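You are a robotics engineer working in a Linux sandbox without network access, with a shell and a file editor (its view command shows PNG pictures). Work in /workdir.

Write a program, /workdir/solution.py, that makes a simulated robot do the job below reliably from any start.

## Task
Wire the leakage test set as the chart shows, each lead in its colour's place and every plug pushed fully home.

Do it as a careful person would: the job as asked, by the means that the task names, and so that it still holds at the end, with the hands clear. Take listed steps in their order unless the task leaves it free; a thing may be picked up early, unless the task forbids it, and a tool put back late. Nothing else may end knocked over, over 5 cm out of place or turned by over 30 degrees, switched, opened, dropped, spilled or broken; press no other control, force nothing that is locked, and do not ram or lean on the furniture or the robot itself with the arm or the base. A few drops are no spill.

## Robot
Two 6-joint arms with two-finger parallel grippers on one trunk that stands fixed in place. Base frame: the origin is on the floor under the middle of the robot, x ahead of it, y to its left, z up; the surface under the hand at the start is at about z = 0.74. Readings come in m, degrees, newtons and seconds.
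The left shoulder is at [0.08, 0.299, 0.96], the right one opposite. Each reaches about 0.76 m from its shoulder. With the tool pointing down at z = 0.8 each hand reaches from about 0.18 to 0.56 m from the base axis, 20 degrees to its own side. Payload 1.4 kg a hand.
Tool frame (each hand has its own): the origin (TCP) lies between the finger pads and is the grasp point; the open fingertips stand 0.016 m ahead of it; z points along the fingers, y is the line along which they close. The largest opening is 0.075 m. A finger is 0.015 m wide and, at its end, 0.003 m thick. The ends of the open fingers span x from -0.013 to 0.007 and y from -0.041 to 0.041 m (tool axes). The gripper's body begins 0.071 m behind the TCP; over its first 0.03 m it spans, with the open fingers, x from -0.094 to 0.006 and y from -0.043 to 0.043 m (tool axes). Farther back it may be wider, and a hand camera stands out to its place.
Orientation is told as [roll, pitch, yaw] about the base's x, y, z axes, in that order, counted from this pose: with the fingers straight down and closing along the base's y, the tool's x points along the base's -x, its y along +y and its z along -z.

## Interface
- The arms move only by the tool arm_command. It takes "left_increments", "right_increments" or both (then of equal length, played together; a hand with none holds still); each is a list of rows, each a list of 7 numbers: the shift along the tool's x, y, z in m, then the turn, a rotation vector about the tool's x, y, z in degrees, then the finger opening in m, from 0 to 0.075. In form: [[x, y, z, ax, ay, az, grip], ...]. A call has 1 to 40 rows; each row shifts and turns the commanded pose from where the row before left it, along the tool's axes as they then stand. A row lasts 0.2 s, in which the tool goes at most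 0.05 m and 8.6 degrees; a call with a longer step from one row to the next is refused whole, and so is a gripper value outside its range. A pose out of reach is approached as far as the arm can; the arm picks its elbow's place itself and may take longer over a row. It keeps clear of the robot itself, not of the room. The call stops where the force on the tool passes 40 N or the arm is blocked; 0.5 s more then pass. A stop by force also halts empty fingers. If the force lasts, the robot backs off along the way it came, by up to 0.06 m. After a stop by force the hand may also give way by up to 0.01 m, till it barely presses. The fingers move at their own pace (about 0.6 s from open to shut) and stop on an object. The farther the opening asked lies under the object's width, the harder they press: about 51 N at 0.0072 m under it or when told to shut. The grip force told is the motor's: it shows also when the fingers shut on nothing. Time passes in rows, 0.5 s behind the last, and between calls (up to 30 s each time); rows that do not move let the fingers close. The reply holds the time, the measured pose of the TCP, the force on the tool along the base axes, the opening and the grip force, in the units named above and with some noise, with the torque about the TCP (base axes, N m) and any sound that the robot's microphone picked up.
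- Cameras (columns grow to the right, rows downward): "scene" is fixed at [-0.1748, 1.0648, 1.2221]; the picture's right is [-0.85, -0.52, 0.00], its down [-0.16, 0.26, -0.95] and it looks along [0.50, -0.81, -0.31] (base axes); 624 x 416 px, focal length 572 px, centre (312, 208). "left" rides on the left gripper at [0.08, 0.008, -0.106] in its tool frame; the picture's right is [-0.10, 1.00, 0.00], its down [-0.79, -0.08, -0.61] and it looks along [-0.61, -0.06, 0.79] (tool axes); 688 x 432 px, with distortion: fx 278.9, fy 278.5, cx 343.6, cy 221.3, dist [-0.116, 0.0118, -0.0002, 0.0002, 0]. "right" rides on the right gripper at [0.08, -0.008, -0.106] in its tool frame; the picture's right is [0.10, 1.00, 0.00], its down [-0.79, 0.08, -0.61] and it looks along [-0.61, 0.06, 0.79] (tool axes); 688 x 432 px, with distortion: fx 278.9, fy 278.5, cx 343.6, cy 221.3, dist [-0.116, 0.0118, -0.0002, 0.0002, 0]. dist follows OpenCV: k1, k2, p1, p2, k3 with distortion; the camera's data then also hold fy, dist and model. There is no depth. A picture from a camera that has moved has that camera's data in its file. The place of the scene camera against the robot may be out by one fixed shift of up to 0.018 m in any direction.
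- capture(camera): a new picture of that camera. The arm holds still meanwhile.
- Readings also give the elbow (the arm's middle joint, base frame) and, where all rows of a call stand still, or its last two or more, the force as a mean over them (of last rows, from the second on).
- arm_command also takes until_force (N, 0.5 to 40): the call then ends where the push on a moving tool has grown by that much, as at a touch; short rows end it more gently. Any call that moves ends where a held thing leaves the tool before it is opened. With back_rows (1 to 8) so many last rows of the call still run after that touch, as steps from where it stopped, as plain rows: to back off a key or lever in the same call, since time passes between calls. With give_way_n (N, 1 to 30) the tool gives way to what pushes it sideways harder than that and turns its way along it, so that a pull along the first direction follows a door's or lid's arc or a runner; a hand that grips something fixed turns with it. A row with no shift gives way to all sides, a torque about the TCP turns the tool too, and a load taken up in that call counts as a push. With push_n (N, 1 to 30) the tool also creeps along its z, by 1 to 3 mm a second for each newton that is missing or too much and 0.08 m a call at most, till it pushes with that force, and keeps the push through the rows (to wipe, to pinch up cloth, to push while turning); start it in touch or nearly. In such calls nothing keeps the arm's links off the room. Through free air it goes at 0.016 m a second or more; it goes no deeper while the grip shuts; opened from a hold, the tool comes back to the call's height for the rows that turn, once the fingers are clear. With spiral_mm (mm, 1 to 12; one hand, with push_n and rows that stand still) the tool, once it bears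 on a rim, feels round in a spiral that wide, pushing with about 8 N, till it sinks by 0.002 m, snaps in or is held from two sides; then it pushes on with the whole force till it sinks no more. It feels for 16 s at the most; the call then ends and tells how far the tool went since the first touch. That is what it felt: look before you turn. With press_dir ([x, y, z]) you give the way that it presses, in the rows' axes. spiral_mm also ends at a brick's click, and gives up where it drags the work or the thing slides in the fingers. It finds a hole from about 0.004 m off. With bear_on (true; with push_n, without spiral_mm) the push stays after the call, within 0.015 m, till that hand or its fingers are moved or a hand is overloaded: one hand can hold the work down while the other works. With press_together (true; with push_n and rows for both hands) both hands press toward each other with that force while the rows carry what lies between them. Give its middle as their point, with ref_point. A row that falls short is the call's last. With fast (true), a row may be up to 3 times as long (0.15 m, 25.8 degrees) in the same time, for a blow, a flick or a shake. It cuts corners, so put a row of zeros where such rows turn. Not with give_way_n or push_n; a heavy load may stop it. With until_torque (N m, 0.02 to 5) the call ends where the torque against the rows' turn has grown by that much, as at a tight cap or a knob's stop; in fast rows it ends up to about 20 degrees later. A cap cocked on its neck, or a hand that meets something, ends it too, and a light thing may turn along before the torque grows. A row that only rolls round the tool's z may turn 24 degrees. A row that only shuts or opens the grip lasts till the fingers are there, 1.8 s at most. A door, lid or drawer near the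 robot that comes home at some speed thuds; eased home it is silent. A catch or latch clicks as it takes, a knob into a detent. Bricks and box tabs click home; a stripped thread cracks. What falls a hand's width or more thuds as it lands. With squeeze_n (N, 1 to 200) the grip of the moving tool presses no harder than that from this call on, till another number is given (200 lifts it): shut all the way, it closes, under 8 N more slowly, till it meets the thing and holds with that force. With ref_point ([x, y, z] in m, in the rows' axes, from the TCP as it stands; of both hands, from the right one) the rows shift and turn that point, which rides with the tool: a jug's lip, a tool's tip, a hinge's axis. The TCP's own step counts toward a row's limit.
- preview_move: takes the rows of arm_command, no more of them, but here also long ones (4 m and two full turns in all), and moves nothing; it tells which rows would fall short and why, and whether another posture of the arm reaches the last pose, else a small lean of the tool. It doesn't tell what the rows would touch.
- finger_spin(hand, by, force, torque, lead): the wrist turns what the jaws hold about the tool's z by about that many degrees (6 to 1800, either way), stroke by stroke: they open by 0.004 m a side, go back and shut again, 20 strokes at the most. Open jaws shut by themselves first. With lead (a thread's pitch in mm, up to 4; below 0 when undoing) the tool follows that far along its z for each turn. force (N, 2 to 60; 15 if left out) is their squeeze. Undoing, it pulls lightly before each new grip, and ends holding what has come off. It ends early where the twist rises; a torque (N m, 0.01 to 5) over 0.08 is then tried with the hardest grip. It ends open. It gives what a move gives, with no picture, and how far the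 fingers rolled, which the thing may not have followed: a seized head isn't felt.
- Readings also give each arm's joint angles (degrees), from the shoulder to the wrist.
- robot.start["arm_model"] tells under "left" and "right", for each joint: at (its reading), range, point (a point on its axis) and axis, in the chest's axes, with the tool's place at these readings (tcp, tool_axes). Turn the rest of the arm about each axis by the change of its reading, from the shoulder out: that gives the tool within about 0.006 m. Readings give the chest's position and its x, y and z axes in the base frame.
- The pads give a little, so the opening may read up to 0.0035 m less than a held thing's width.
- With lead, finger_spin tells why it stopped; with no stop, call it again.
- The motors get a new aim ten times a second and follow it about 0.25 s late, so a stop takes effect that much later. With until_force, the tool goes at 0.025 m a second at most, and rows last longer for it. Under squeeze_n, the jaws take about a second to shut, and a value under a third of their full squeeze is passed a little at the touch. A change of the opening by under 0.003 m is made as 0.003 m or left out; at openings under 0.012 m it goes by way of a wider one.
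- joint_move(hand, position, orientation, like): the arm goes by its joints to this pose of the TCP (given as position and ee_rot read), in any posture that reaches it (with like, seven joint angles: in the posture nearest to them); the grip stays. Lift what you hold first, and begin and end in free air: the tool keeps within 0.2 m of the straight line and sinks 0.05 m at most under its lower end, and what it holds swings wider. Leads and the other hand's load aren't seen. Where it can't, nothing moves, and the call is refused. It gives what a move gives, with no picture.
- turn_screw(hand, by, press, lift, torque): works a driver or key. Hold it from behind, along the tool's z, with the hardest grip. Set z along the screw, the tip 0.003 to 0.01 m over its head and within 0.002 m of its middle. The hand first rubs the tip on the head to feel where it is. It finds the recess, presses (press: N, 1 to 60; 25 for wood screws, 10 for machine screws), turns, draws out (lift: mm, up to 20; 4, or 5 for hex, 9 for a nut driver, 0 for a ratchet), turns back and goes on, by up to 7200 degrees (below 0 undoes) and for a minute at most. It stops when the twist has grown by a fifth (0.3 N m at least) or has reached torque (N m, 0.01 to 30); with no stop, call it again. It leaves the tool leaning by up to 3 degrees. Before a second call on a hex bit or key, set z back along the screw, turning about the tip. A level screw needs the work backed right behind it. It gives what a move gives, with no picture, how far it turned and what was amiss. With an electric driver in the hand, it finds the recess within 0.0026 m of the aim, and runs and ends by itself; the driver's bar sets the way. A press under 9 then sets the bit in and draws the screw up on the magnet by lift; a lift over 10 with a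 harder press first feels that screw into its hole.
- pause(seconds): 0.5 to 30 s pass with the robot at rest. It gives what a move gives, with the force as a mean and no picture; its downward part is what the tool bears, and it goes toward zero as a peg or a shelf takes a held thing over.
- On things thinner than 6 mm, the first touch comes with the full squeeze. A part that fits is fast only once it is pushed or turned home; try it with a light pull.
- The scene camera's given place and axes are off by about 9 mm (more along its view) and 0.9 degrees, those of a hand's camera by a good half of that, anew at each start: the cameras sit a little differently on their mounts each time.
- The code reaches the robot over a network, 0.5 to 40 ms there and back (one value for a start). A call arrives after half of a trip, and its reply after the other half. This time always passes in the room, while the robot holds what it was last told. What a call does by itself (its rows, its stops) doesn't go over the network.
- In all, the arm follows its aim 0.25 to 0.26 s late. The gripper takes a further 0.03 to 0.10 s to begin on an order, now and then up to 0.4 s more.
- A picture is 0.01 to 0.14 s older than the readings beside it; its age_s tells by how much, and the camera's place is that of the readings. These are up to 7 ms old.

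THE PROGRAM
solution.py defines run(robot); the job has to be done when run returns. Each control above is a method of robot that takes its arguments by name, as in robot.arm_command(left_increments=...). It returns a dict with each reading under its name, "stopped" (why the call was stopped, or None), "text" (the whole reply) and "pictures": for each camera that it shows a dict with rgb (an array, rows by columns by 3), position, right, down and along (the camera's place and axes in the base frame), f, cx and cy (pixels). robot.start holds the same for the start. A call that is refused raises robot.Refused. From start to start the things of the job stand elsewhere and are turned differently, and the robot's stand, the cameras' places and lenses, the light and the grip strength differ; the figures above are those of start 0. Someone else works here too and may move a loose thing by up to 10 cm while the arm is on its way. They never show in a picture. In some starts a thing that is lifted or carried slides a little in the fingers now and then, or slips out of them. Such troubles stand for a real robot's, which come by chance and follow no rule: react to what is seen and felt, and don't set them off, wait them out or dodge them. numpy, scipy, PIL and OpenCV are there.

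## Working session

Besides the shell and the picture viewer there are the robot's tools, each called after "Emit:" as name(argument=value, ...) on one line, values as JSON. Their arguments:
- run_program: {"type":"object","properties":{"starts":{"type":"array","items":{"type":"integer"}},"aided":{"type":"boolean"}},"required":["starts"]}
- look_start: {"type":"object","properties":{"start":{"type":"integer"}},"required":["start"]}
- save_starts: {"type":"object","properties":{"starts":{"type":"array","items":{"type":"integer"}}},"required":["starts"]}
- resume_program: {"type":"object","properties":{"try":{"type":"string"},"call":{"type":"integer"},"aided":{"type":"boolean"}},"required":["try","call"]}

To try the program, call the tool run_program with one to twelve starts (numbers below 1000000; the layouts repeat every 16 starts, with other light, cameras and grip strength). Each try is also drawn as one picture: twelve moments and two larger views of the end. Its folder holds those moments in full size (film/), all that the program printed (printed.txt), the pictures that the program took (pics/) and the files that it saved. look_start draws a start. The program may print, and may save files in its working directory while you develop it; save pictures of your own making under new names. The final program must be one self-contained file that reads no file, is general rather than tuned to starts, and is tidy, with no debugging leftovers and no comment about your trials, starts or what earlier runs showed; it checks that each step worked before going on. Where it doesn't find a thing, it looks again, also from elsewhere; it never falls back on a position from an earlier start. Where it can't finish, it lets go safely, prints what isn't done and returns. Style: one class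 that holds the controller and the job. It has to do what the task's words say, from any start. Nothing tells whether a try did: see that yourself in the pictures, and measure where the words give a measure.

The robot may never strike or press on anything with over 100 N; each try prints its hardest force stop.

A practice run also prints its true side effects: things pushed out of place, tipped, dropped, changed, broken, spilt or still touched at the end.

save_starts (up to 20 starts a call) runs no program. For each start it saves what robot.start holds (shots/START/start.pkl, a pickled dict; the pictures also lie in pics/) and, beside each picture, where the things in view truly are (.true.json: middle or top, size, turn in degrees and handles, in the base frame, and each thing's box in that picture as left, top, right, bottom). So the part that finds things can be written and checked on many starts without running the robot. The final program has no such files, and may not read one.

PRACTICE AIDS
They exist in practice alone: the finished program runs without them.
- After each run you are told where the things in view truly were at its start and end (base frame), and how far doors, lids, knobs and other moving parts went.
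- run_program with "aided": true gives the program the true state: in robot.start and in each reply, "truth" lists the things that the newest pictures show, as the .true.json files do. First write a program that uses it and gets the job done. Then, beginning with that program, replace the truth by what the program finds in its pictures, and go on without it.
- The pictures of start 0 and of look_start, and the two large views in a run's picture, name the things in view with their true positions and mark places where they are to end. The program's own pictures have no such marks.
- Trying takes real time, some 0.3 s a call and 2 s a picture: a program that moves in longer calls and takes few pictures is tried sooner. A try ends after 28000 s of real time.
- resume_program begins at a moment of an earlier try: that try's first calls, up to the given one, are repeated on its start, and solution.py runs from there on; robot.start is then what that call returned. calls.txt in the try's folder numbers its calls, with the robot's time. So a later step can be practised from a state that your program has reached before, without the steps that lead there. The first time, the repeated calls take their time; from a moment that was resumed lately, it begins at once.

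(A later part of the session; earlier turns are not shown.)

```bash
cd /workdir; cat t10.py; echo ------; cat t11.py; echo -----; cat t12.py; echo -----; cat ih.py; echo ----; cat lay2.py; ls runs | tail -30
```

```text
from ih import *
D=pickle.load(open('ih.pkl','rb')); R={}; out=[]
drops=np.arange(-0.012,0.0061,0.00025); pitches=np.radians(np.arange(-51,22,1.5))
for d in D:
    r=R.get(d['run']) or R.setdefault(d['run'],Run(d['run'])); view=r.view(d['k']); w=r.w; w.fingertips[view.hand]=r.V[d['k']]['tips']
    base=w.hand_in(view)@w.hold_on(lying(0,0))[1]; eye0=apply(inverse(base),view.pose[:3,3])
    logs=np.log(view.rgb+10); gx,gy=np.gradient(logs,axis=1),np.gradient(logs,axis=0)
    con=w.contrast(view,d['c'])/(view.rgb.mean(2)+10); cy=np.gradient(con,axis=0) if d['c']!='black' else -gy.mean(2)
    grey=logs.mean(2); ridge=2*grey-np.roll(grey,2,0)-np.roll(grey,-2,0)
    like=w.likeness(view,d['c'])
    F=np.zeros((len(pitches),len(drops),10),np.float32)
    for i,pitch in enumerate(pitches):
        plug=base@pose(turn=(0,pitch,0)); eye=apply(inverse(plug),view.pose[:3,3])
        pts,nor,kind=w.plug_outline(eye)
        flat=(kind==0)&(np.abs(nor[:,1])<.75)
        rear=np.linspace([-.0154,-.005,.0064],[-.0154,.005,.0064],7)
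        P=lambda g:w.pixels(view,apply(plug,g)+drops[:,None,None]*base[:3,2])
        sat=lambda e,t=.15:(e/(np.abs(e)+t)).mean(1)
        fr,bo,re,rl=P(pts[flat&(pts[:,0]>0)]),P(pts[flat&(pts[:,0]<0)]),P(rear),P(pts[kind==1])
        N=lambda g,p:np.linalg.norm(sample(g,p),axis=-1)
        F[i,:,0]=sat(N(gy,fr)); F[i,:,1]=sat(N(gy,bo)); F[i,:,2]=sat(N(gy,re)); F[i,:,3]=sat(N(gx,rl))
        F[i,:,4]=sat(-sample(cy,fr),.08); F[i,:,5]=sat(sample(cy,bo),.08); F[i,:,6]=sat(sample(ridge,re),.15)
        F[i,:,7]=sat(sample(gy.mean(2),fr),.08); F[i,:,8]=sat(-sample(gy.mean(2),bo),.08)
        F[i,:,9]=sample(like,P(lattice([.012,.014],[-.004,0,.004],[.007]))).mean(1)
    out.append(dict(d,F=F.astype(np.float16),eye=eye0))
pickle.dump((out,drops,pitches),open('ihF.pkl','wb'))
------
from off import *
D,drops,pitches=pickle.load(open('ihF.pkl','rb'))
D=[d for d in D if abs(d['true'][0,3])<.01]
def ev(W,pen,show=False,soft=6):
    E=[]
    for d in D:
        S=d['F'].astype(np.float32)@np.array(W,np.float32)-pen*(np.minimum(1,np.abs(np.degrees(pitches))/soft))[:,None]
        i,j=np.unravel_index(S.argmax(),S.shape); est=pose((0,0,drops[j]),(0,pitches[i],0))
        t=apply(d['true'],[PIN_TIP,0,0]); e=apply(est,[PIN_TIP,0,0]); sl=(t-d['eye'])[2]/(t-d['eye'])[0]
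        perp=(e-t)[2]-sl*(e-t)[0]; dp=np.degrees(pitches[i]-twist(d['true'])[4]); E.append((perp*1e3,dp,(e-t)[2]*1e3))
        if show and (abs(dp)>5 or abs(perp)>.0025): print(d['name'],d['k'],d['tag'],d['c'],'true',mm(d['true'][:3,3]),round(np.degrees(twist(d['true'])[4])),'perp %.1f dp %.0f s %.2f'%(perp*1e3,dp,S.max()))
    E=np.array(E); m=np.median(E,0); print(W,pen,m.round(2),(1.48*np.median(np.abs(E-m),0)).round(2),'out',(np.abs(E[:,0]-m[0])>2).sum(),(np.abs(E[:,1])>6).sum())
if __name__=='__main__':
  for W in ((1,.7,.7,.5,0,0,0,0,0,0),(0,0,0,.5,1,1,1,0,0,0),(0,0,0,0,1,1,1,0,0,0),(0,0,0,.5,.5,1,1,.5,0,0),(1,1,0,.5,0,0,1,0,0,0),(.5,.5,0,.5,.5,.5,1,0,0,0),(.5,.5,0,.5,.5,.5,.5,0,0,0),(0,0,0,.5,1,1,0,0,0,0),(0,0,0,.5,0,0,1,1,1,0)):
    for pen in (0,.2): ev(W,pen)
-----
from t11 import *
R={}; L=[]
W=np.array((1,1,0,.5,0,0,1,0,0,0),np.float32)
for d in D:
    if d['tag'] not in('lifted','stand'): continue
    r=R.get(d['run']) or R.setdefault(d['run'],Run(d['run'])); view=r.view(d['k']); w=r.w; w.fingertips[view.hand]=r.V[d['k']]['tips']
    S=d['F'].astype(np.float32)@W-.25*(np.minimum(1,np.abs(np.degrees(pitches))/6))[:,None]
    i,j=np.unravel_index(S.argmax(),S.shape); plug=w.hand_in(view)@w.hold_on(lying(0,0))[1]@pose((0,0,drops[j]),(0,pitches[i],0))
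    logs=np.log(view.rgb+10); g=np.linalg.norm(np.concatenate(np.gradient(logs,axis=(0,1)),-1),axis=-1)
    top=lattice(np.linspace(-.011,.011,9),np.linspace(-.004,.004,11),[.007]); px=w.pixels(view,apply(plug,top))
    e=sample(g,px); L.append((np.percentile(e,80),(e>.15).mean(),1-sample(w.open_to(view,d['c']),px).mean(),d['name'],d['k'],d['c']))
for l in sorted(L)[::-1][:26]: print('%.2f %.2f %.2f'%l[:3],*l[3:])
print(len(L)); print([l[3:] for l in L if l[2]>.1])
-----
"""offline in-hand evaluation"""
from off import *
import re
def cases(prefixes,tags=('lifted','stand')):
    for d in sorted(sum([glob.glob('/workdir/runs/'+a+'*') for a in prefixes],[])):
        try: r=Run(d.split('/')[-1]+'$'[:0]) if False else None
        except: pass
        name=d.split('/')[-1]
        if not os.path.exists(d+'/views.pkl') or os.path.getsize(d+'/views.pkl')<1000: continue
        r=Run(name)
        for l in open(d+'/printed.txt'):
            w=l.split()
            if w and w[0] in tags:
                k=int(w[3][1:])
                if k>=len(r.V): continue
                v=r.view(k); r.w.fingertips[v.hand]=r.V[k]['tips']
                yield r,name,k,w[0],w[1],v,l
----
import json,glob,numpy as np,cv2,itertools
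SY=np.array([205.5, 165.5, 105.5, 65.5, 10.5, -29.5, -69.5, -125.5, -165.5, -205.5]) / 1000
CH=['black', 'red', 'red', 'yellow', 'black', 'blue', 'green', 'green', 'yellow', 'blue']
def under(c,p):
    l,r=SY[[i for i in range(10) if CH[i]==c]]; m=(l+r)/2
    o=[(0,l),(-.06,l),(-.15,m+.047),(-.19,m+.015),(-.19,m-.015),(-.15,m-.047),(-.06,r),(0,r)]
    return cv2.pointPolygonTest(np.float32(o),tuple(map(float,p)),True)
for s in range(16):
    T={}
    for f in glob.glob(f'shots/{s}/pics/*.true.json'):
        d=json.load(open(f)); d=d if isinstance(d,list) else d.get('things',d)
        for t in d: T[(t['name'],tuple(np.round(t.get('centre',t.get('top',[0,0,0])),3)))]=t
    P=[(k[0].split()[0],np.array(t['centre']),np.radians(t['yaw']+90)) for k,t in T.items() if 'plug' in k[0]]
    m=np.mean([p[1] for p in P],0)
    ox=min((.49,.54),key=lambda x:abs(x-.11-m[0])); oy=min((-.022,.028,.078,.128),key=lambda y:abs(y-m[1]))
    P=[(c,p[:2]-[ox,oy]-.0085*np.array([np.cos(y),np.sin(y)])) for c,p,y in P]
    def cov(o): return [(c[:3],int(p[1]*1e3),int(1e3*max(under(k,p) for k in o[:o.index(c)]))) for c,p in P if o.index(c) and max(under(k,p) for k in o[:o.index(c)])>-.02]
    O=sorted(itertools.permutations(set(CH)),key=lambda o:(len(cov(o)),o.index('black')))
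    II=('black','red','green','yellow','blue')
    print(s,[c[:3] for c in O[0]],cov(O[0]),'| II',cov(II) if O[0]!=II else '')
002_start1
003_start1
003_start13
003_start6
004_start1
005_start1
006_start1
007_start1
008_start1
009_start1
010_start1
011_start1
012_start1
013_start1
014_start1
014_start3
014_start7
014_start8
015_start1
015_start17
015_start21
015_start23
015_start24
015_start5
015_start7
015_start8
016_start1
```

```bash
cd /workdir; cat top.py hv.py pv.py; cat mkih.py; cat t13.py; python3 sm.py 015 | cut -c1-260
```

```text
"""top-down rectified views: python3 top.py RUN:k,k ..."""
from off import *
ims=[]
for a in sys.argv[1:]:
    run,ks=a.split(':'); r=Run(run)
    for k in map(int,ks.split(',')):
        v=r.view(k); g=np.stack(np.meshgrid(np.arange(.02,-.42,-.001),np.arange(.3,-.32,-.001),[.005]),-1)[:,:,0].transpose(1,0,2)
        im=np.ascontiguousarray((255*(sample(v.rgb,r.w.pixels(v,g))/255.)**.8).astype(np.uint8)[...,::-1])
        for y in range(-3,4): cv2.line(im,(300-y*100,0),(300-y*100,8),(0,255,255))
        for x in range(5): cv2.line(im,(0,20+x*100),(8,20+x*100),(0,255,255))
        cv2.putText(im,run[-7:]+' p%d'%k,(12,430),0,.5,(0,255,255),1); ims.append(im)
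mont(ims,'v/m.png',3,.85)
"""in-hand crops: python3 hv.py RUN:k ..."""
from off import *
ims=[];R={}
for a in sys.argv[1:]:
    run,ks=a.split(':'); r=R.setdefault(run,Run(run))
    for k in map(int,ks.split(',')):
        v=r.view(k); r.w.fingertips[v.hand]=r.V[k]['tips']
        ims.append(r.crop(v,[],apply(r.w.hand_in(v),[0,0,0]),size=(66,100),z=3,text=run[-7:]+' p%d'%k))
mont(ims,'v/m.png',8)
"""python3 pv.py RUN COLS SCALE k...  -> montage of the k-th snaps"""
import sys,glob,cv2,numpy as np
from mont import mont
def files(run): return [f for f in sorted(glob.glob(sorted(glob.glob(f'/workdir/runs/{run}*'))[0]+'/pics/*.png'),key=lambda f:int(f.split('/')[-1].split('_')[0])) if not f.split('/')[-1].startswith('000') and 'scene' not in f]
if __name__=='__main__':
    F=files(sys.argv[1]); ims=[]
    for k in sys.argv[4:]:
        im=cv2.imread(F[int(k)])[::-1,::-1]
        im=np.ascontiguousarray((255*(im/255.)**.8).astype(np.uint8)); cv2.putText(im,'p'+k,(3,22),0,.7,(0,255,255),2); ims.append(im)
    mont(ims,'v/m.png',int(sys.argv[2]),float(sys.argv[3]))
from ih import *
out=[]
for r,name,k,tag,c,v,l in cases(sys.argv[1:],('shut','lifted','stand','near')):
    w=r.w
    if 'err' not in l or v.gap<.011 or v.gap>.0155: continue
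    base=w.hand_in(v)@w.hold_on(lying(0,0))[1]
    cs=r.centres(k,c); T=[t for t in r.V[k]['truth'] if t['name']==c+' banana plug']
    i=np.argmin([np.linalg.norm(x-apply(base,[.0085,0,0])) for x in cs])
    ce=apply(inverse(base),cs[i]+[.0005,.0005,0]); p=np.radians(90-T[i]['tilt'])+np.arcsin(base[2,0])
    true=pose(ce*[1,0,1],(0,p,0))@pose((-.0085,0,0))
    u=w.pixels(v,base[:3,3]); 
    lens=dict(v.lens); lens.pop('rgb')
    out.append(dict(name=name[-7:],run=name,k=k,tag=tag,c=c,true=true))
pickle.dump(out,open('ih.pkl','wb')); print(len(out))
from off import *
r=Run('015_start17'); w=r.w
V=[r.view(k) for k in range(114,124)]
for c in ('red','yellow','green','blue'):
    print(c)
    for x in (-.06,-.08,-.1,-.12,-.14,-.16,-.17,-.18,-.19,-.2):
        g=lattice([x],np.arange(-.25,.25,.001),np.arange(0,.08,.001)); tot=wt=0
        for v in V:
            px=w.pixels(v,g); s=sample(w.clear_mask(v),px); tot=tot+s*sample(w.likeness(v,c),px); wt=wt+s
        S=(tot/(wt+1)).reshape(500,80); out=[]
        for _ in range(2):
            i,j=np.unravel_index(S.argmax(),S.shape)
            if S[i,j]>.6: out.append((i-250,j))
            S[max(0,i-12):i+12]=0
        print('  ',x,[(int(a),int(b)) for a,b in sorted(out)])
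== 015_start1
['black', 'red', 'red', 'yellow', 'black', 'blue', 'green', 'green', 'yellow', 'blue'] 46
red 1 l t0/28 n54 p24 h24 q1.00 |-1 0 1 F18/9 d17.1
red 2 l t0/28 n94 p33 h-69 q1.00 |1 1 1 F18/8 d17.9
green 7 l t0/28 n130 p42 h3 q1.00 |1 1 -0 F12/5 d2.8 NOSNAP |-2 1 1 F18/8 d17.4
green 6 l t0/28 n194 p55 h43 q1.00 |0 1 0 F16/7 d18.7
yellow 3 l t0/28 n235 p64 h-32 q0.92 |-1 1 1 F18/8 d17.5
yellow 8 l t0/28 n270 p73 h-67 q1.00 ERR[1.8, -2.4, 0.5] |4 0 -1 F18/12 d22.1
blue 5 l t0/28 n316 p82 h-12 q1.00 |1 1 -1 F16/7 d18.9
blue 9 l t0/28 VIA n356 p93 h17 q0.35 STOP363(nged by as much as was asked) GAP0
blue 9 l t0/28 VIA n379 p100 h22 q1.00 397 {'heard': 'thud'} FALSE:blue p104 q0.84
blue 9 r t0/28 n405 p106 h-44 q0.42 tilt109 HID0.26 STOP430(the arm was blocked)
blue 9 r t0/28 n439 p114 h-34 q0.45 |1 -0 -0 F18/10 d19.5
black 4 l t0/28 n481 p124 h8 q0.61 HID0.62 STOP498(nged by as much as was asked) STOP499(nged by as much as was asked)
black 0 l t-15/28 n543 p146 h84 q0.00 ERR[-239.1, 28.3, 0.1]
black 0 l t0/28 n585 p166 h6 q0.00 ERR[-3.9, 0.6, 0.1]
black 4 l t0/28 n627 p186 h-92 q0.00 ERR[-241.3, -19.7, -26.1] tilt109
black 4 l t0/28 n669 p206 h10 q0.24 ERR[0.6, -0.8, -5.4] tilt109
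black 4 l t0/28 n711 p226 h13 q0.00 ERR[27.8, -16.0, 0.2] OUT2:0.60/0.3 OUT3:0.79/1.7 OUT3:0.64/0.7 OUT8:0.97/1.4
black 0 l t0/28 n763 p251 h14 q0.00 ERR[20.0, 17.8, -0.0]
black 0 l t-15/28 n805 p271 h91 q0.00 ERR[-243.3, 52.3, 0.1]
black 0 l t0/28 n847 p291 h20 q0.04 ERR[13.7, -4.2, 13.4]
Traceback (most recent call last):
File "solution.py", line 8, in run
f=w.wire(); w.park(w.working)
File "<string>", line 1303, in wire
File "/workdir/devlib.py", line 41, in advance
if s.count>getattr(s,'limit',20): raise RuntimeError('limit')
^^^^^^^^^^^^^^^^^^^^^^^^^^^
RuntimeError: limit
real 2311 282 232
faulty None
== 015_start17
['black', 'red', 'red', 'yellow', 'black', 'blue', 'green', 'green', 'yellow', 'blue'] 46
red 1 l t0/28 n54 p24 h24 q1.00 |0 1 0 F16/7 d17.1
red 2 l t0/28 n90 p33 h-68 q1.00 |4 1 -1 F19/13 d20.6
green 7 l t0/28 n136 p43 h3 q1.00 |0 1 -0 F18/8 d19.4
green 6 l t0/28 n177 p52 h44 q1.00 |0 1 -0 F18/8 d19.3
yellow 3 l t0/28 n219 p62 h-32 q0.80 |-0 1 1 F18/10 d18.8
yellow 8 l t0/28 n259 p71 h-66 q1.00 ERR[2.7, -2.4, 0.2] |4 1 -1 F19/14 d22.9
blue 5 l t0/28 n310 p81 h-12 q0.98 |-1 1 -0 F18/9 d16.8
blue 9 l t0/28 VIA n351 p92 h47 q0.98 tilt83
blue 9 r t0/28 n374 p98 h-55 q1.00 tilt80 |0 -0 -0 F18/8 d17.6
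black 4 l t0/28 n415 p108 h8 q0.74 |0 1 -0 F18/8 d18.3
black 0 l t0/28 n466 p125 h41 q0.71 |1 1 -1 F12/5 d2.5 NOSNAP STOP521( (hand on something outside)) |-1 1 1 F21/17 d6.2 NOSNAP OUT0:0.87/3.5 | F12/5 d17.5 OUT4:0.53/-1.4
real 1514 68 244
faulty []
== 015_start21
['black', 'red', 'red', 'yellow', 'black', 'blue', 'green', 'green', 'yellow', 'blue'] 48
red 2 l t0/28 n56 p25 h-21 q1.00 |0 1 -0 F18/8 d17.2
red 1 l t0/28 n92 p35 h-34 q1.00 |2 1 -0 F16/7 d18.4
green 7 l t0/28 n126 p44 h-17 q1.00 |0 1 -0 F18/10 d20.1
green 6 r t0/28 n168 p53 h61 q1.00 |-0 -0 -1 F16/7 d19.3
yellow 8 r t0/28 n203 p62 h1 q1.00 |0 0 0 F12/5 d3.0 NOSNAP |-3 0 1 F16/7 d16.8
yellow 3 l t0/28 n271 p77 h-25 q0.91 |6 1 -4 F21/21 d23.8
blue 5 l t0/28 n323 p87 h-26 q0.90 |0 1 1 F12/5 d4.9 NOSNAP |-4 1 1 F12/5 d-0.1 NOSNAP |-4 1 2 F12/5 d0.5 NOSNAP |-4 1 2 F12/5 d-3.4 NOSNAP
blue 5 l t0/28 n399 p104 h1 q0.70 tilt87 STOP427(the arm was blocked) |8 1 -6 F19/13 d-5.4 NOSNAP OUT5:0.09/9.4 OUT5:0.00/12.0 OUT5:0.12/15.0 OUT5:0.13/8.6
blue 5 l t15/28 n446 p116 h-28 q0.97 tilt82 STOP460(ool passed its limit at 40 N) |-3 1 1 F16/7 d16.3
blue 9 l t0/28 n488 p125 h68 q1.00 ERR[-2.5, 2.6, -1.5] tilt86 |-1 1 1 F12/5 d0.5 NOSNAP |-2 1 1 F16/7 d17.7
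black 0 l t0/28 n542 p137 h-19 q0.48 |1 2 -0 F18/10 d17.6
black 4 l t0/28 n586 p147 h-34 q0.55 STOP592(nged by as much as was asked) HID0.53 STOP597(ool passed its limit at 56 N)
black 4 l t0/28 n612 p155 h-26 q0.47 STOP617(nged by as much as was asked) GAP0
black 4 l t0/28 n645 p168 h-31 q0.48 HID0.44
black 4 l t0/28 n667 p174 h-38 q0.80 |-0 0 0 F18/8 d17.6 OUT4:0.63/-0.3
real 2089 81 204
faulty []
== 015_start23
['black', 'red', 'red', 'yellow', 'black', 'blue', 'green', 'green', 'yellow', 'blue'] 46
red 1 l t0/28 n54 p24 h-10 q1.00 |1 1 1 F12/5 d3.7 NOSNAP STOP93( (hand on something outside)) |-2 1 2 F18/12 d8.1 NOSNAP OUT1:0.97/2.7 | F12/5 d17.4
red 2 l t0/28 n120 p37 h-65 q1.00 |-0 0 -0 F18/10 d18.1
green 7 l t0/28 n157 p46 h-2 q1.00 |0 0 -0 F18/10 d20.1
green 6 r t0/28 n194 p55 h64 q1.00 |1 -0 -0 F16/7 d20.6
yellow 3 l t0/28 n231 p64 h2 q1.00 |-0 1 0 F18/10 d18.9
yellow 8 r t0/28 n268 p73 h-49 q1.00 |2 0 -0 F12/5 d3.2 NOSNAP |-1 -0 -0 F18/8 d16.7
blue 5 l t0/28 n327 p87 h23 q1.00 |2 0 -0 F18/10 d19.9
blue 9 l t0/28 n369 p98 h80 q0.97 |2 0 -1 F18/10 d22.4
black 4 l t-30/28 n418 p111 h96 q0.52 |2 0 -1 F18/10 d21.6
black 0 l t-15/28 n456 p120 h81 q0.63 |4 1 -7 F21/21 d23.7 NOSNAP OUT0:0.30/-0.8 OUT0:0.37/-1.3 OUT0:0.31/-0.6 OUT0:0.30/-0.7
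Put off: a black plug lies out of reach OUT4:0.60/-0.8
Put off: a black plug lies out of reach OUT4:0.59/0.0
Put off: a black plug lies out of reach OUT4:0.65/-0.8
real 1750 84 200
faulty [0]
== 015_start24
Traceback (most recent call last):
File "solution.py", line 7, in run
w.prepare(); print(w.chart,r.n)
~~~~~~~~~^^
File "<string>", line 1285, in prepare
File "<string>", line 819, in use
File "<string>", line 773, in park
File "/workdir/devlib.py", line 33, in play
st=B.play(s,hand,rows,**o); import sys as _s
File "<string>", line 743, in play
File "/workdir/devlib.py", line 11, in f
o=getattr(s.r,name)(**kw); s.n+=1
~~~~~~~~~~~~^^
Refused: 0.0751 is not a number from 0 to 0.075
real 0 0 91
faulty None
== 015_start5
Traceback (most recent call last):
File "solution.py", line 7, in run
w.prepare(); print(w.chart,r.n)
~~~~~~~~~^^
File "<string>", line 1285, in prepare
File "<string>", line 819, in use
File "<string>", line 773, in park
File "/workdir/devlib.py", line 33, in play
st=B.play(s,hand,rows,**o); import sys as _s
File "<string>", line 743, in play
File "/workdir/devlib.py", line 11, in f
o=getattr(s.r,name)(**kw); s.n+=1
~~~~~~~~~~~~^^
Refused: 0.0751 is not a number from 0 to 0.075
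real 0 0 91
faulty None
== 015_start7
['black', 'red', 'red', 'yellow', 'black', 'blue', 'green', 'green', 'yellow', 'blue'] 48
red 1 l t0/28 n56 p25 h-10 q1.00 |1 1 -0 F18/10 d19.2
red 2 l t0/28 n93 p34 h-70 q1.00 |0 1 -0 F18/8 d17.7
green 7 l t0/28 n131 p43 h-1 q1.00 |2 0 -0 F18/10 d21.2
green 6 r t0/28 n168 p52 h64 q1.00 |0 0 -1 F18/9 d19.3
yellow 3 l t0/28 n213 p62 h2 q1.00 |-0 1 1 F12/5 d0.5 NOSNAP |-1 1 1 F16/7 d17.2
yellow 8 r t0/28 n268 p75 h-49 q1.00 tilt87 |4 -0 -0 F18/10 d22.4
blue 5 l t0/28 n305 p84 h22 q1.00 |1 1 -1 F18/10 d19.7
blue 9 l t0/28 n344 p93 h71 q0.98 STOP349(nged by as much as was asked) GAP0
blue 9 l t0/28 n361 p98 h71 q0.98 STOP366(nged by as much as was asked) GAP0
blue 9 l t0/28 n378 p103 h76 q0.89 STOP384(nged by as much as was asked) GAP0
blue 9 l t0/28 n396 p108 h73 q0.91 ERR[1.4, 3.3, -2.0] STOP401(nged by as much as was asked) GAP0
blue 9 l t0/28 n413 p113 h75 q0.90 ERR[-0.2, 3.5, -3.2] STOP419(nged by as much as was asked) GAP0
black 4 l t0/28 n431 p118 h28 q0.76 |0 1 1 F18/8 d18.1
black 0 l t0/28 n471 p127 h50 q0.65 |1 1 -0 F16/7 d18.6 OUT4:0.55/-0.2
blue 9 l t180/28 VIA n520 p142 h140 q0.76 ERR[-3.4, 0.4, 7.6] tilt55 544 {'heard': 'thud'}
blue 9 l t30/28 n557 p150 h-135 q0.04 ERR[-32.7, 3.9, -13.0] tilt106
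blue 9 l t0/28 n565 p154 h-2 q0.40 tilt106 |-0 1 2 F16/7 d20.8 OUT4:0.62/-0.6
real 1800 75 245
faulty []
== 015_start8
['black', 'red', 'red', 'yellow', 'black', 'blue', 'green', 'green', 'yellow', 'blue'] 49
red 1 l t0/28 n58 p25 h16 q1.00 |1 1 0 F16/7 d18.4
red 2 l t0/28 n94 p34 h-61 q1.00 |0 1 0 F18/9 d17.9
green 7 r t0/28 n131 p43 h3 q1.00 |1 -0 -0 F16/7 d19.4
green 6 l t0/28 n171 p53 h55 q1.00 |0 1 -1 F16/7 d19.4
yellow 3 l t-30/28 n210 p62 h17 q1.00 |1 1 0 F18/8 d18.7
yellow 8 r t15/28 n255 p71 h-43 q0.86 tilt80 |-1 0 1 F18/10 d18.7
blue 5 l t0/28 n291 p80 h28 q1.00 |2 0 0 F16/7 d20.8
blue 9 l t0/28 VIA n343 p92 h35 q0.94 HID0.38
blue 9 l t0/28 VIA n372 p100 h49 q1.00
blue 9 r t0/28 n398 p106 h-16 q0.94 ERR[2.8, 1.3, 1.1] GAP0
blue 9 r t0/28 n431 p111 h-19 q0.50 GAP0
blue 9 r t0/28 n474 p116 h-19 q0.70 ERR[2.7, 1.4, -0.0] GAP0
black 4 l t0/28 n518 p121 h10 q0.80 |1 0 -1 F18/10 d19.9
black 0 l t0/28 n557 p130 h71 q0.65 |2 1 -1 F18/9 d18.4 OUT4:0.57/-0.1
blue 9 r t0/28 n605 p143 h-20 q0.61 |1 0 -1 F18/8 d18.7 OUT4:0.70/-1.1
real 1642 70 240
faulty []
```

```bash
cd /workdir; export OMP_NUM_THREADS=1; python3 top.py 015_start17:19,21,114 015_start21:19,21,125; python3 lay2.py
```

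```text
0 ['bla', 'red', 'gre', 'yel', 'blu'] [('blu', 186, 17), ('gre', 30, -16)] | II 
1 ['bla', 'red', 'gre', 'yel', 'blu'] [('blu', 184, 4), ('gre', 21, 10)] | II 
2 ['bla', 'red', 'gre', 'yel', 'blu'] [('blu', 173, 5)] | II 
3 ['bla', 'red', 'gre', 'yel', 'blu'] [('blu', 164, 11), ('gre', 20, 0)] | II 
4 ['bla', 'red', 'gre', 'yel', 'blu'] [('blu', 198, -16)] | II 
5 ['bla', 'red', 'gre', 'yel', 'blu'] [('blu', 198, -19), ('gre', 31, -9)] | II 
6 ['bla', 'red', 'gre', 'yel', 'blu'] [('blu', 196, -1), ('gre', 41, -7)] | II 
7 ['bla', 'red', 'gre', 'yel', 'blu'] [('blu', 176, 5)] | II 
8 ['bla', 'red', 'yel', 'blu', 'gre'] [('blu', 186, -9), ('gre', 52, 40), ('gre', 6, 50)] | II [('blu', 186, -9), ('gre', 52, 40), ('gre', 6, -3), ('yel', -146, -19)]
9 ['bla', 'red', 'gre', 'yel', 'blu'] [('blu', 201, 4), ('gre', 6, -18)] | II 
10 ['bla', 'red', 'gre', 'yel', 'blu'] [('blu', 172, 4)] | II 
11 ['bla', 'red', 'blu', 'gre', 'yel'] [('blu', 190, -12)] | II [('blu', 190, -12)]
12 ['bla', 'red', 'gre', 'yel', 'blu'] [('gre', 18, -4)] | II 
13 ['bla', 'red', 'gre', 'yel', 'blu'] [('blu', 190, -9), ('gre', 33, -16)] | II 
14 ['bla', 'red', 'gre', 'yel', 'blu'] [('blu', 197, 4), ('gre', 17, -2)] | II 
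15 ['blu', 'gre', 'bla', 'red', 'yel'] [('red', -87, 47), ('red', -130, 55)] | II [('blu', 155, 16), ('blu', 111, 39), ('gre', 53, 28), ('gre', 7, -10)]
```

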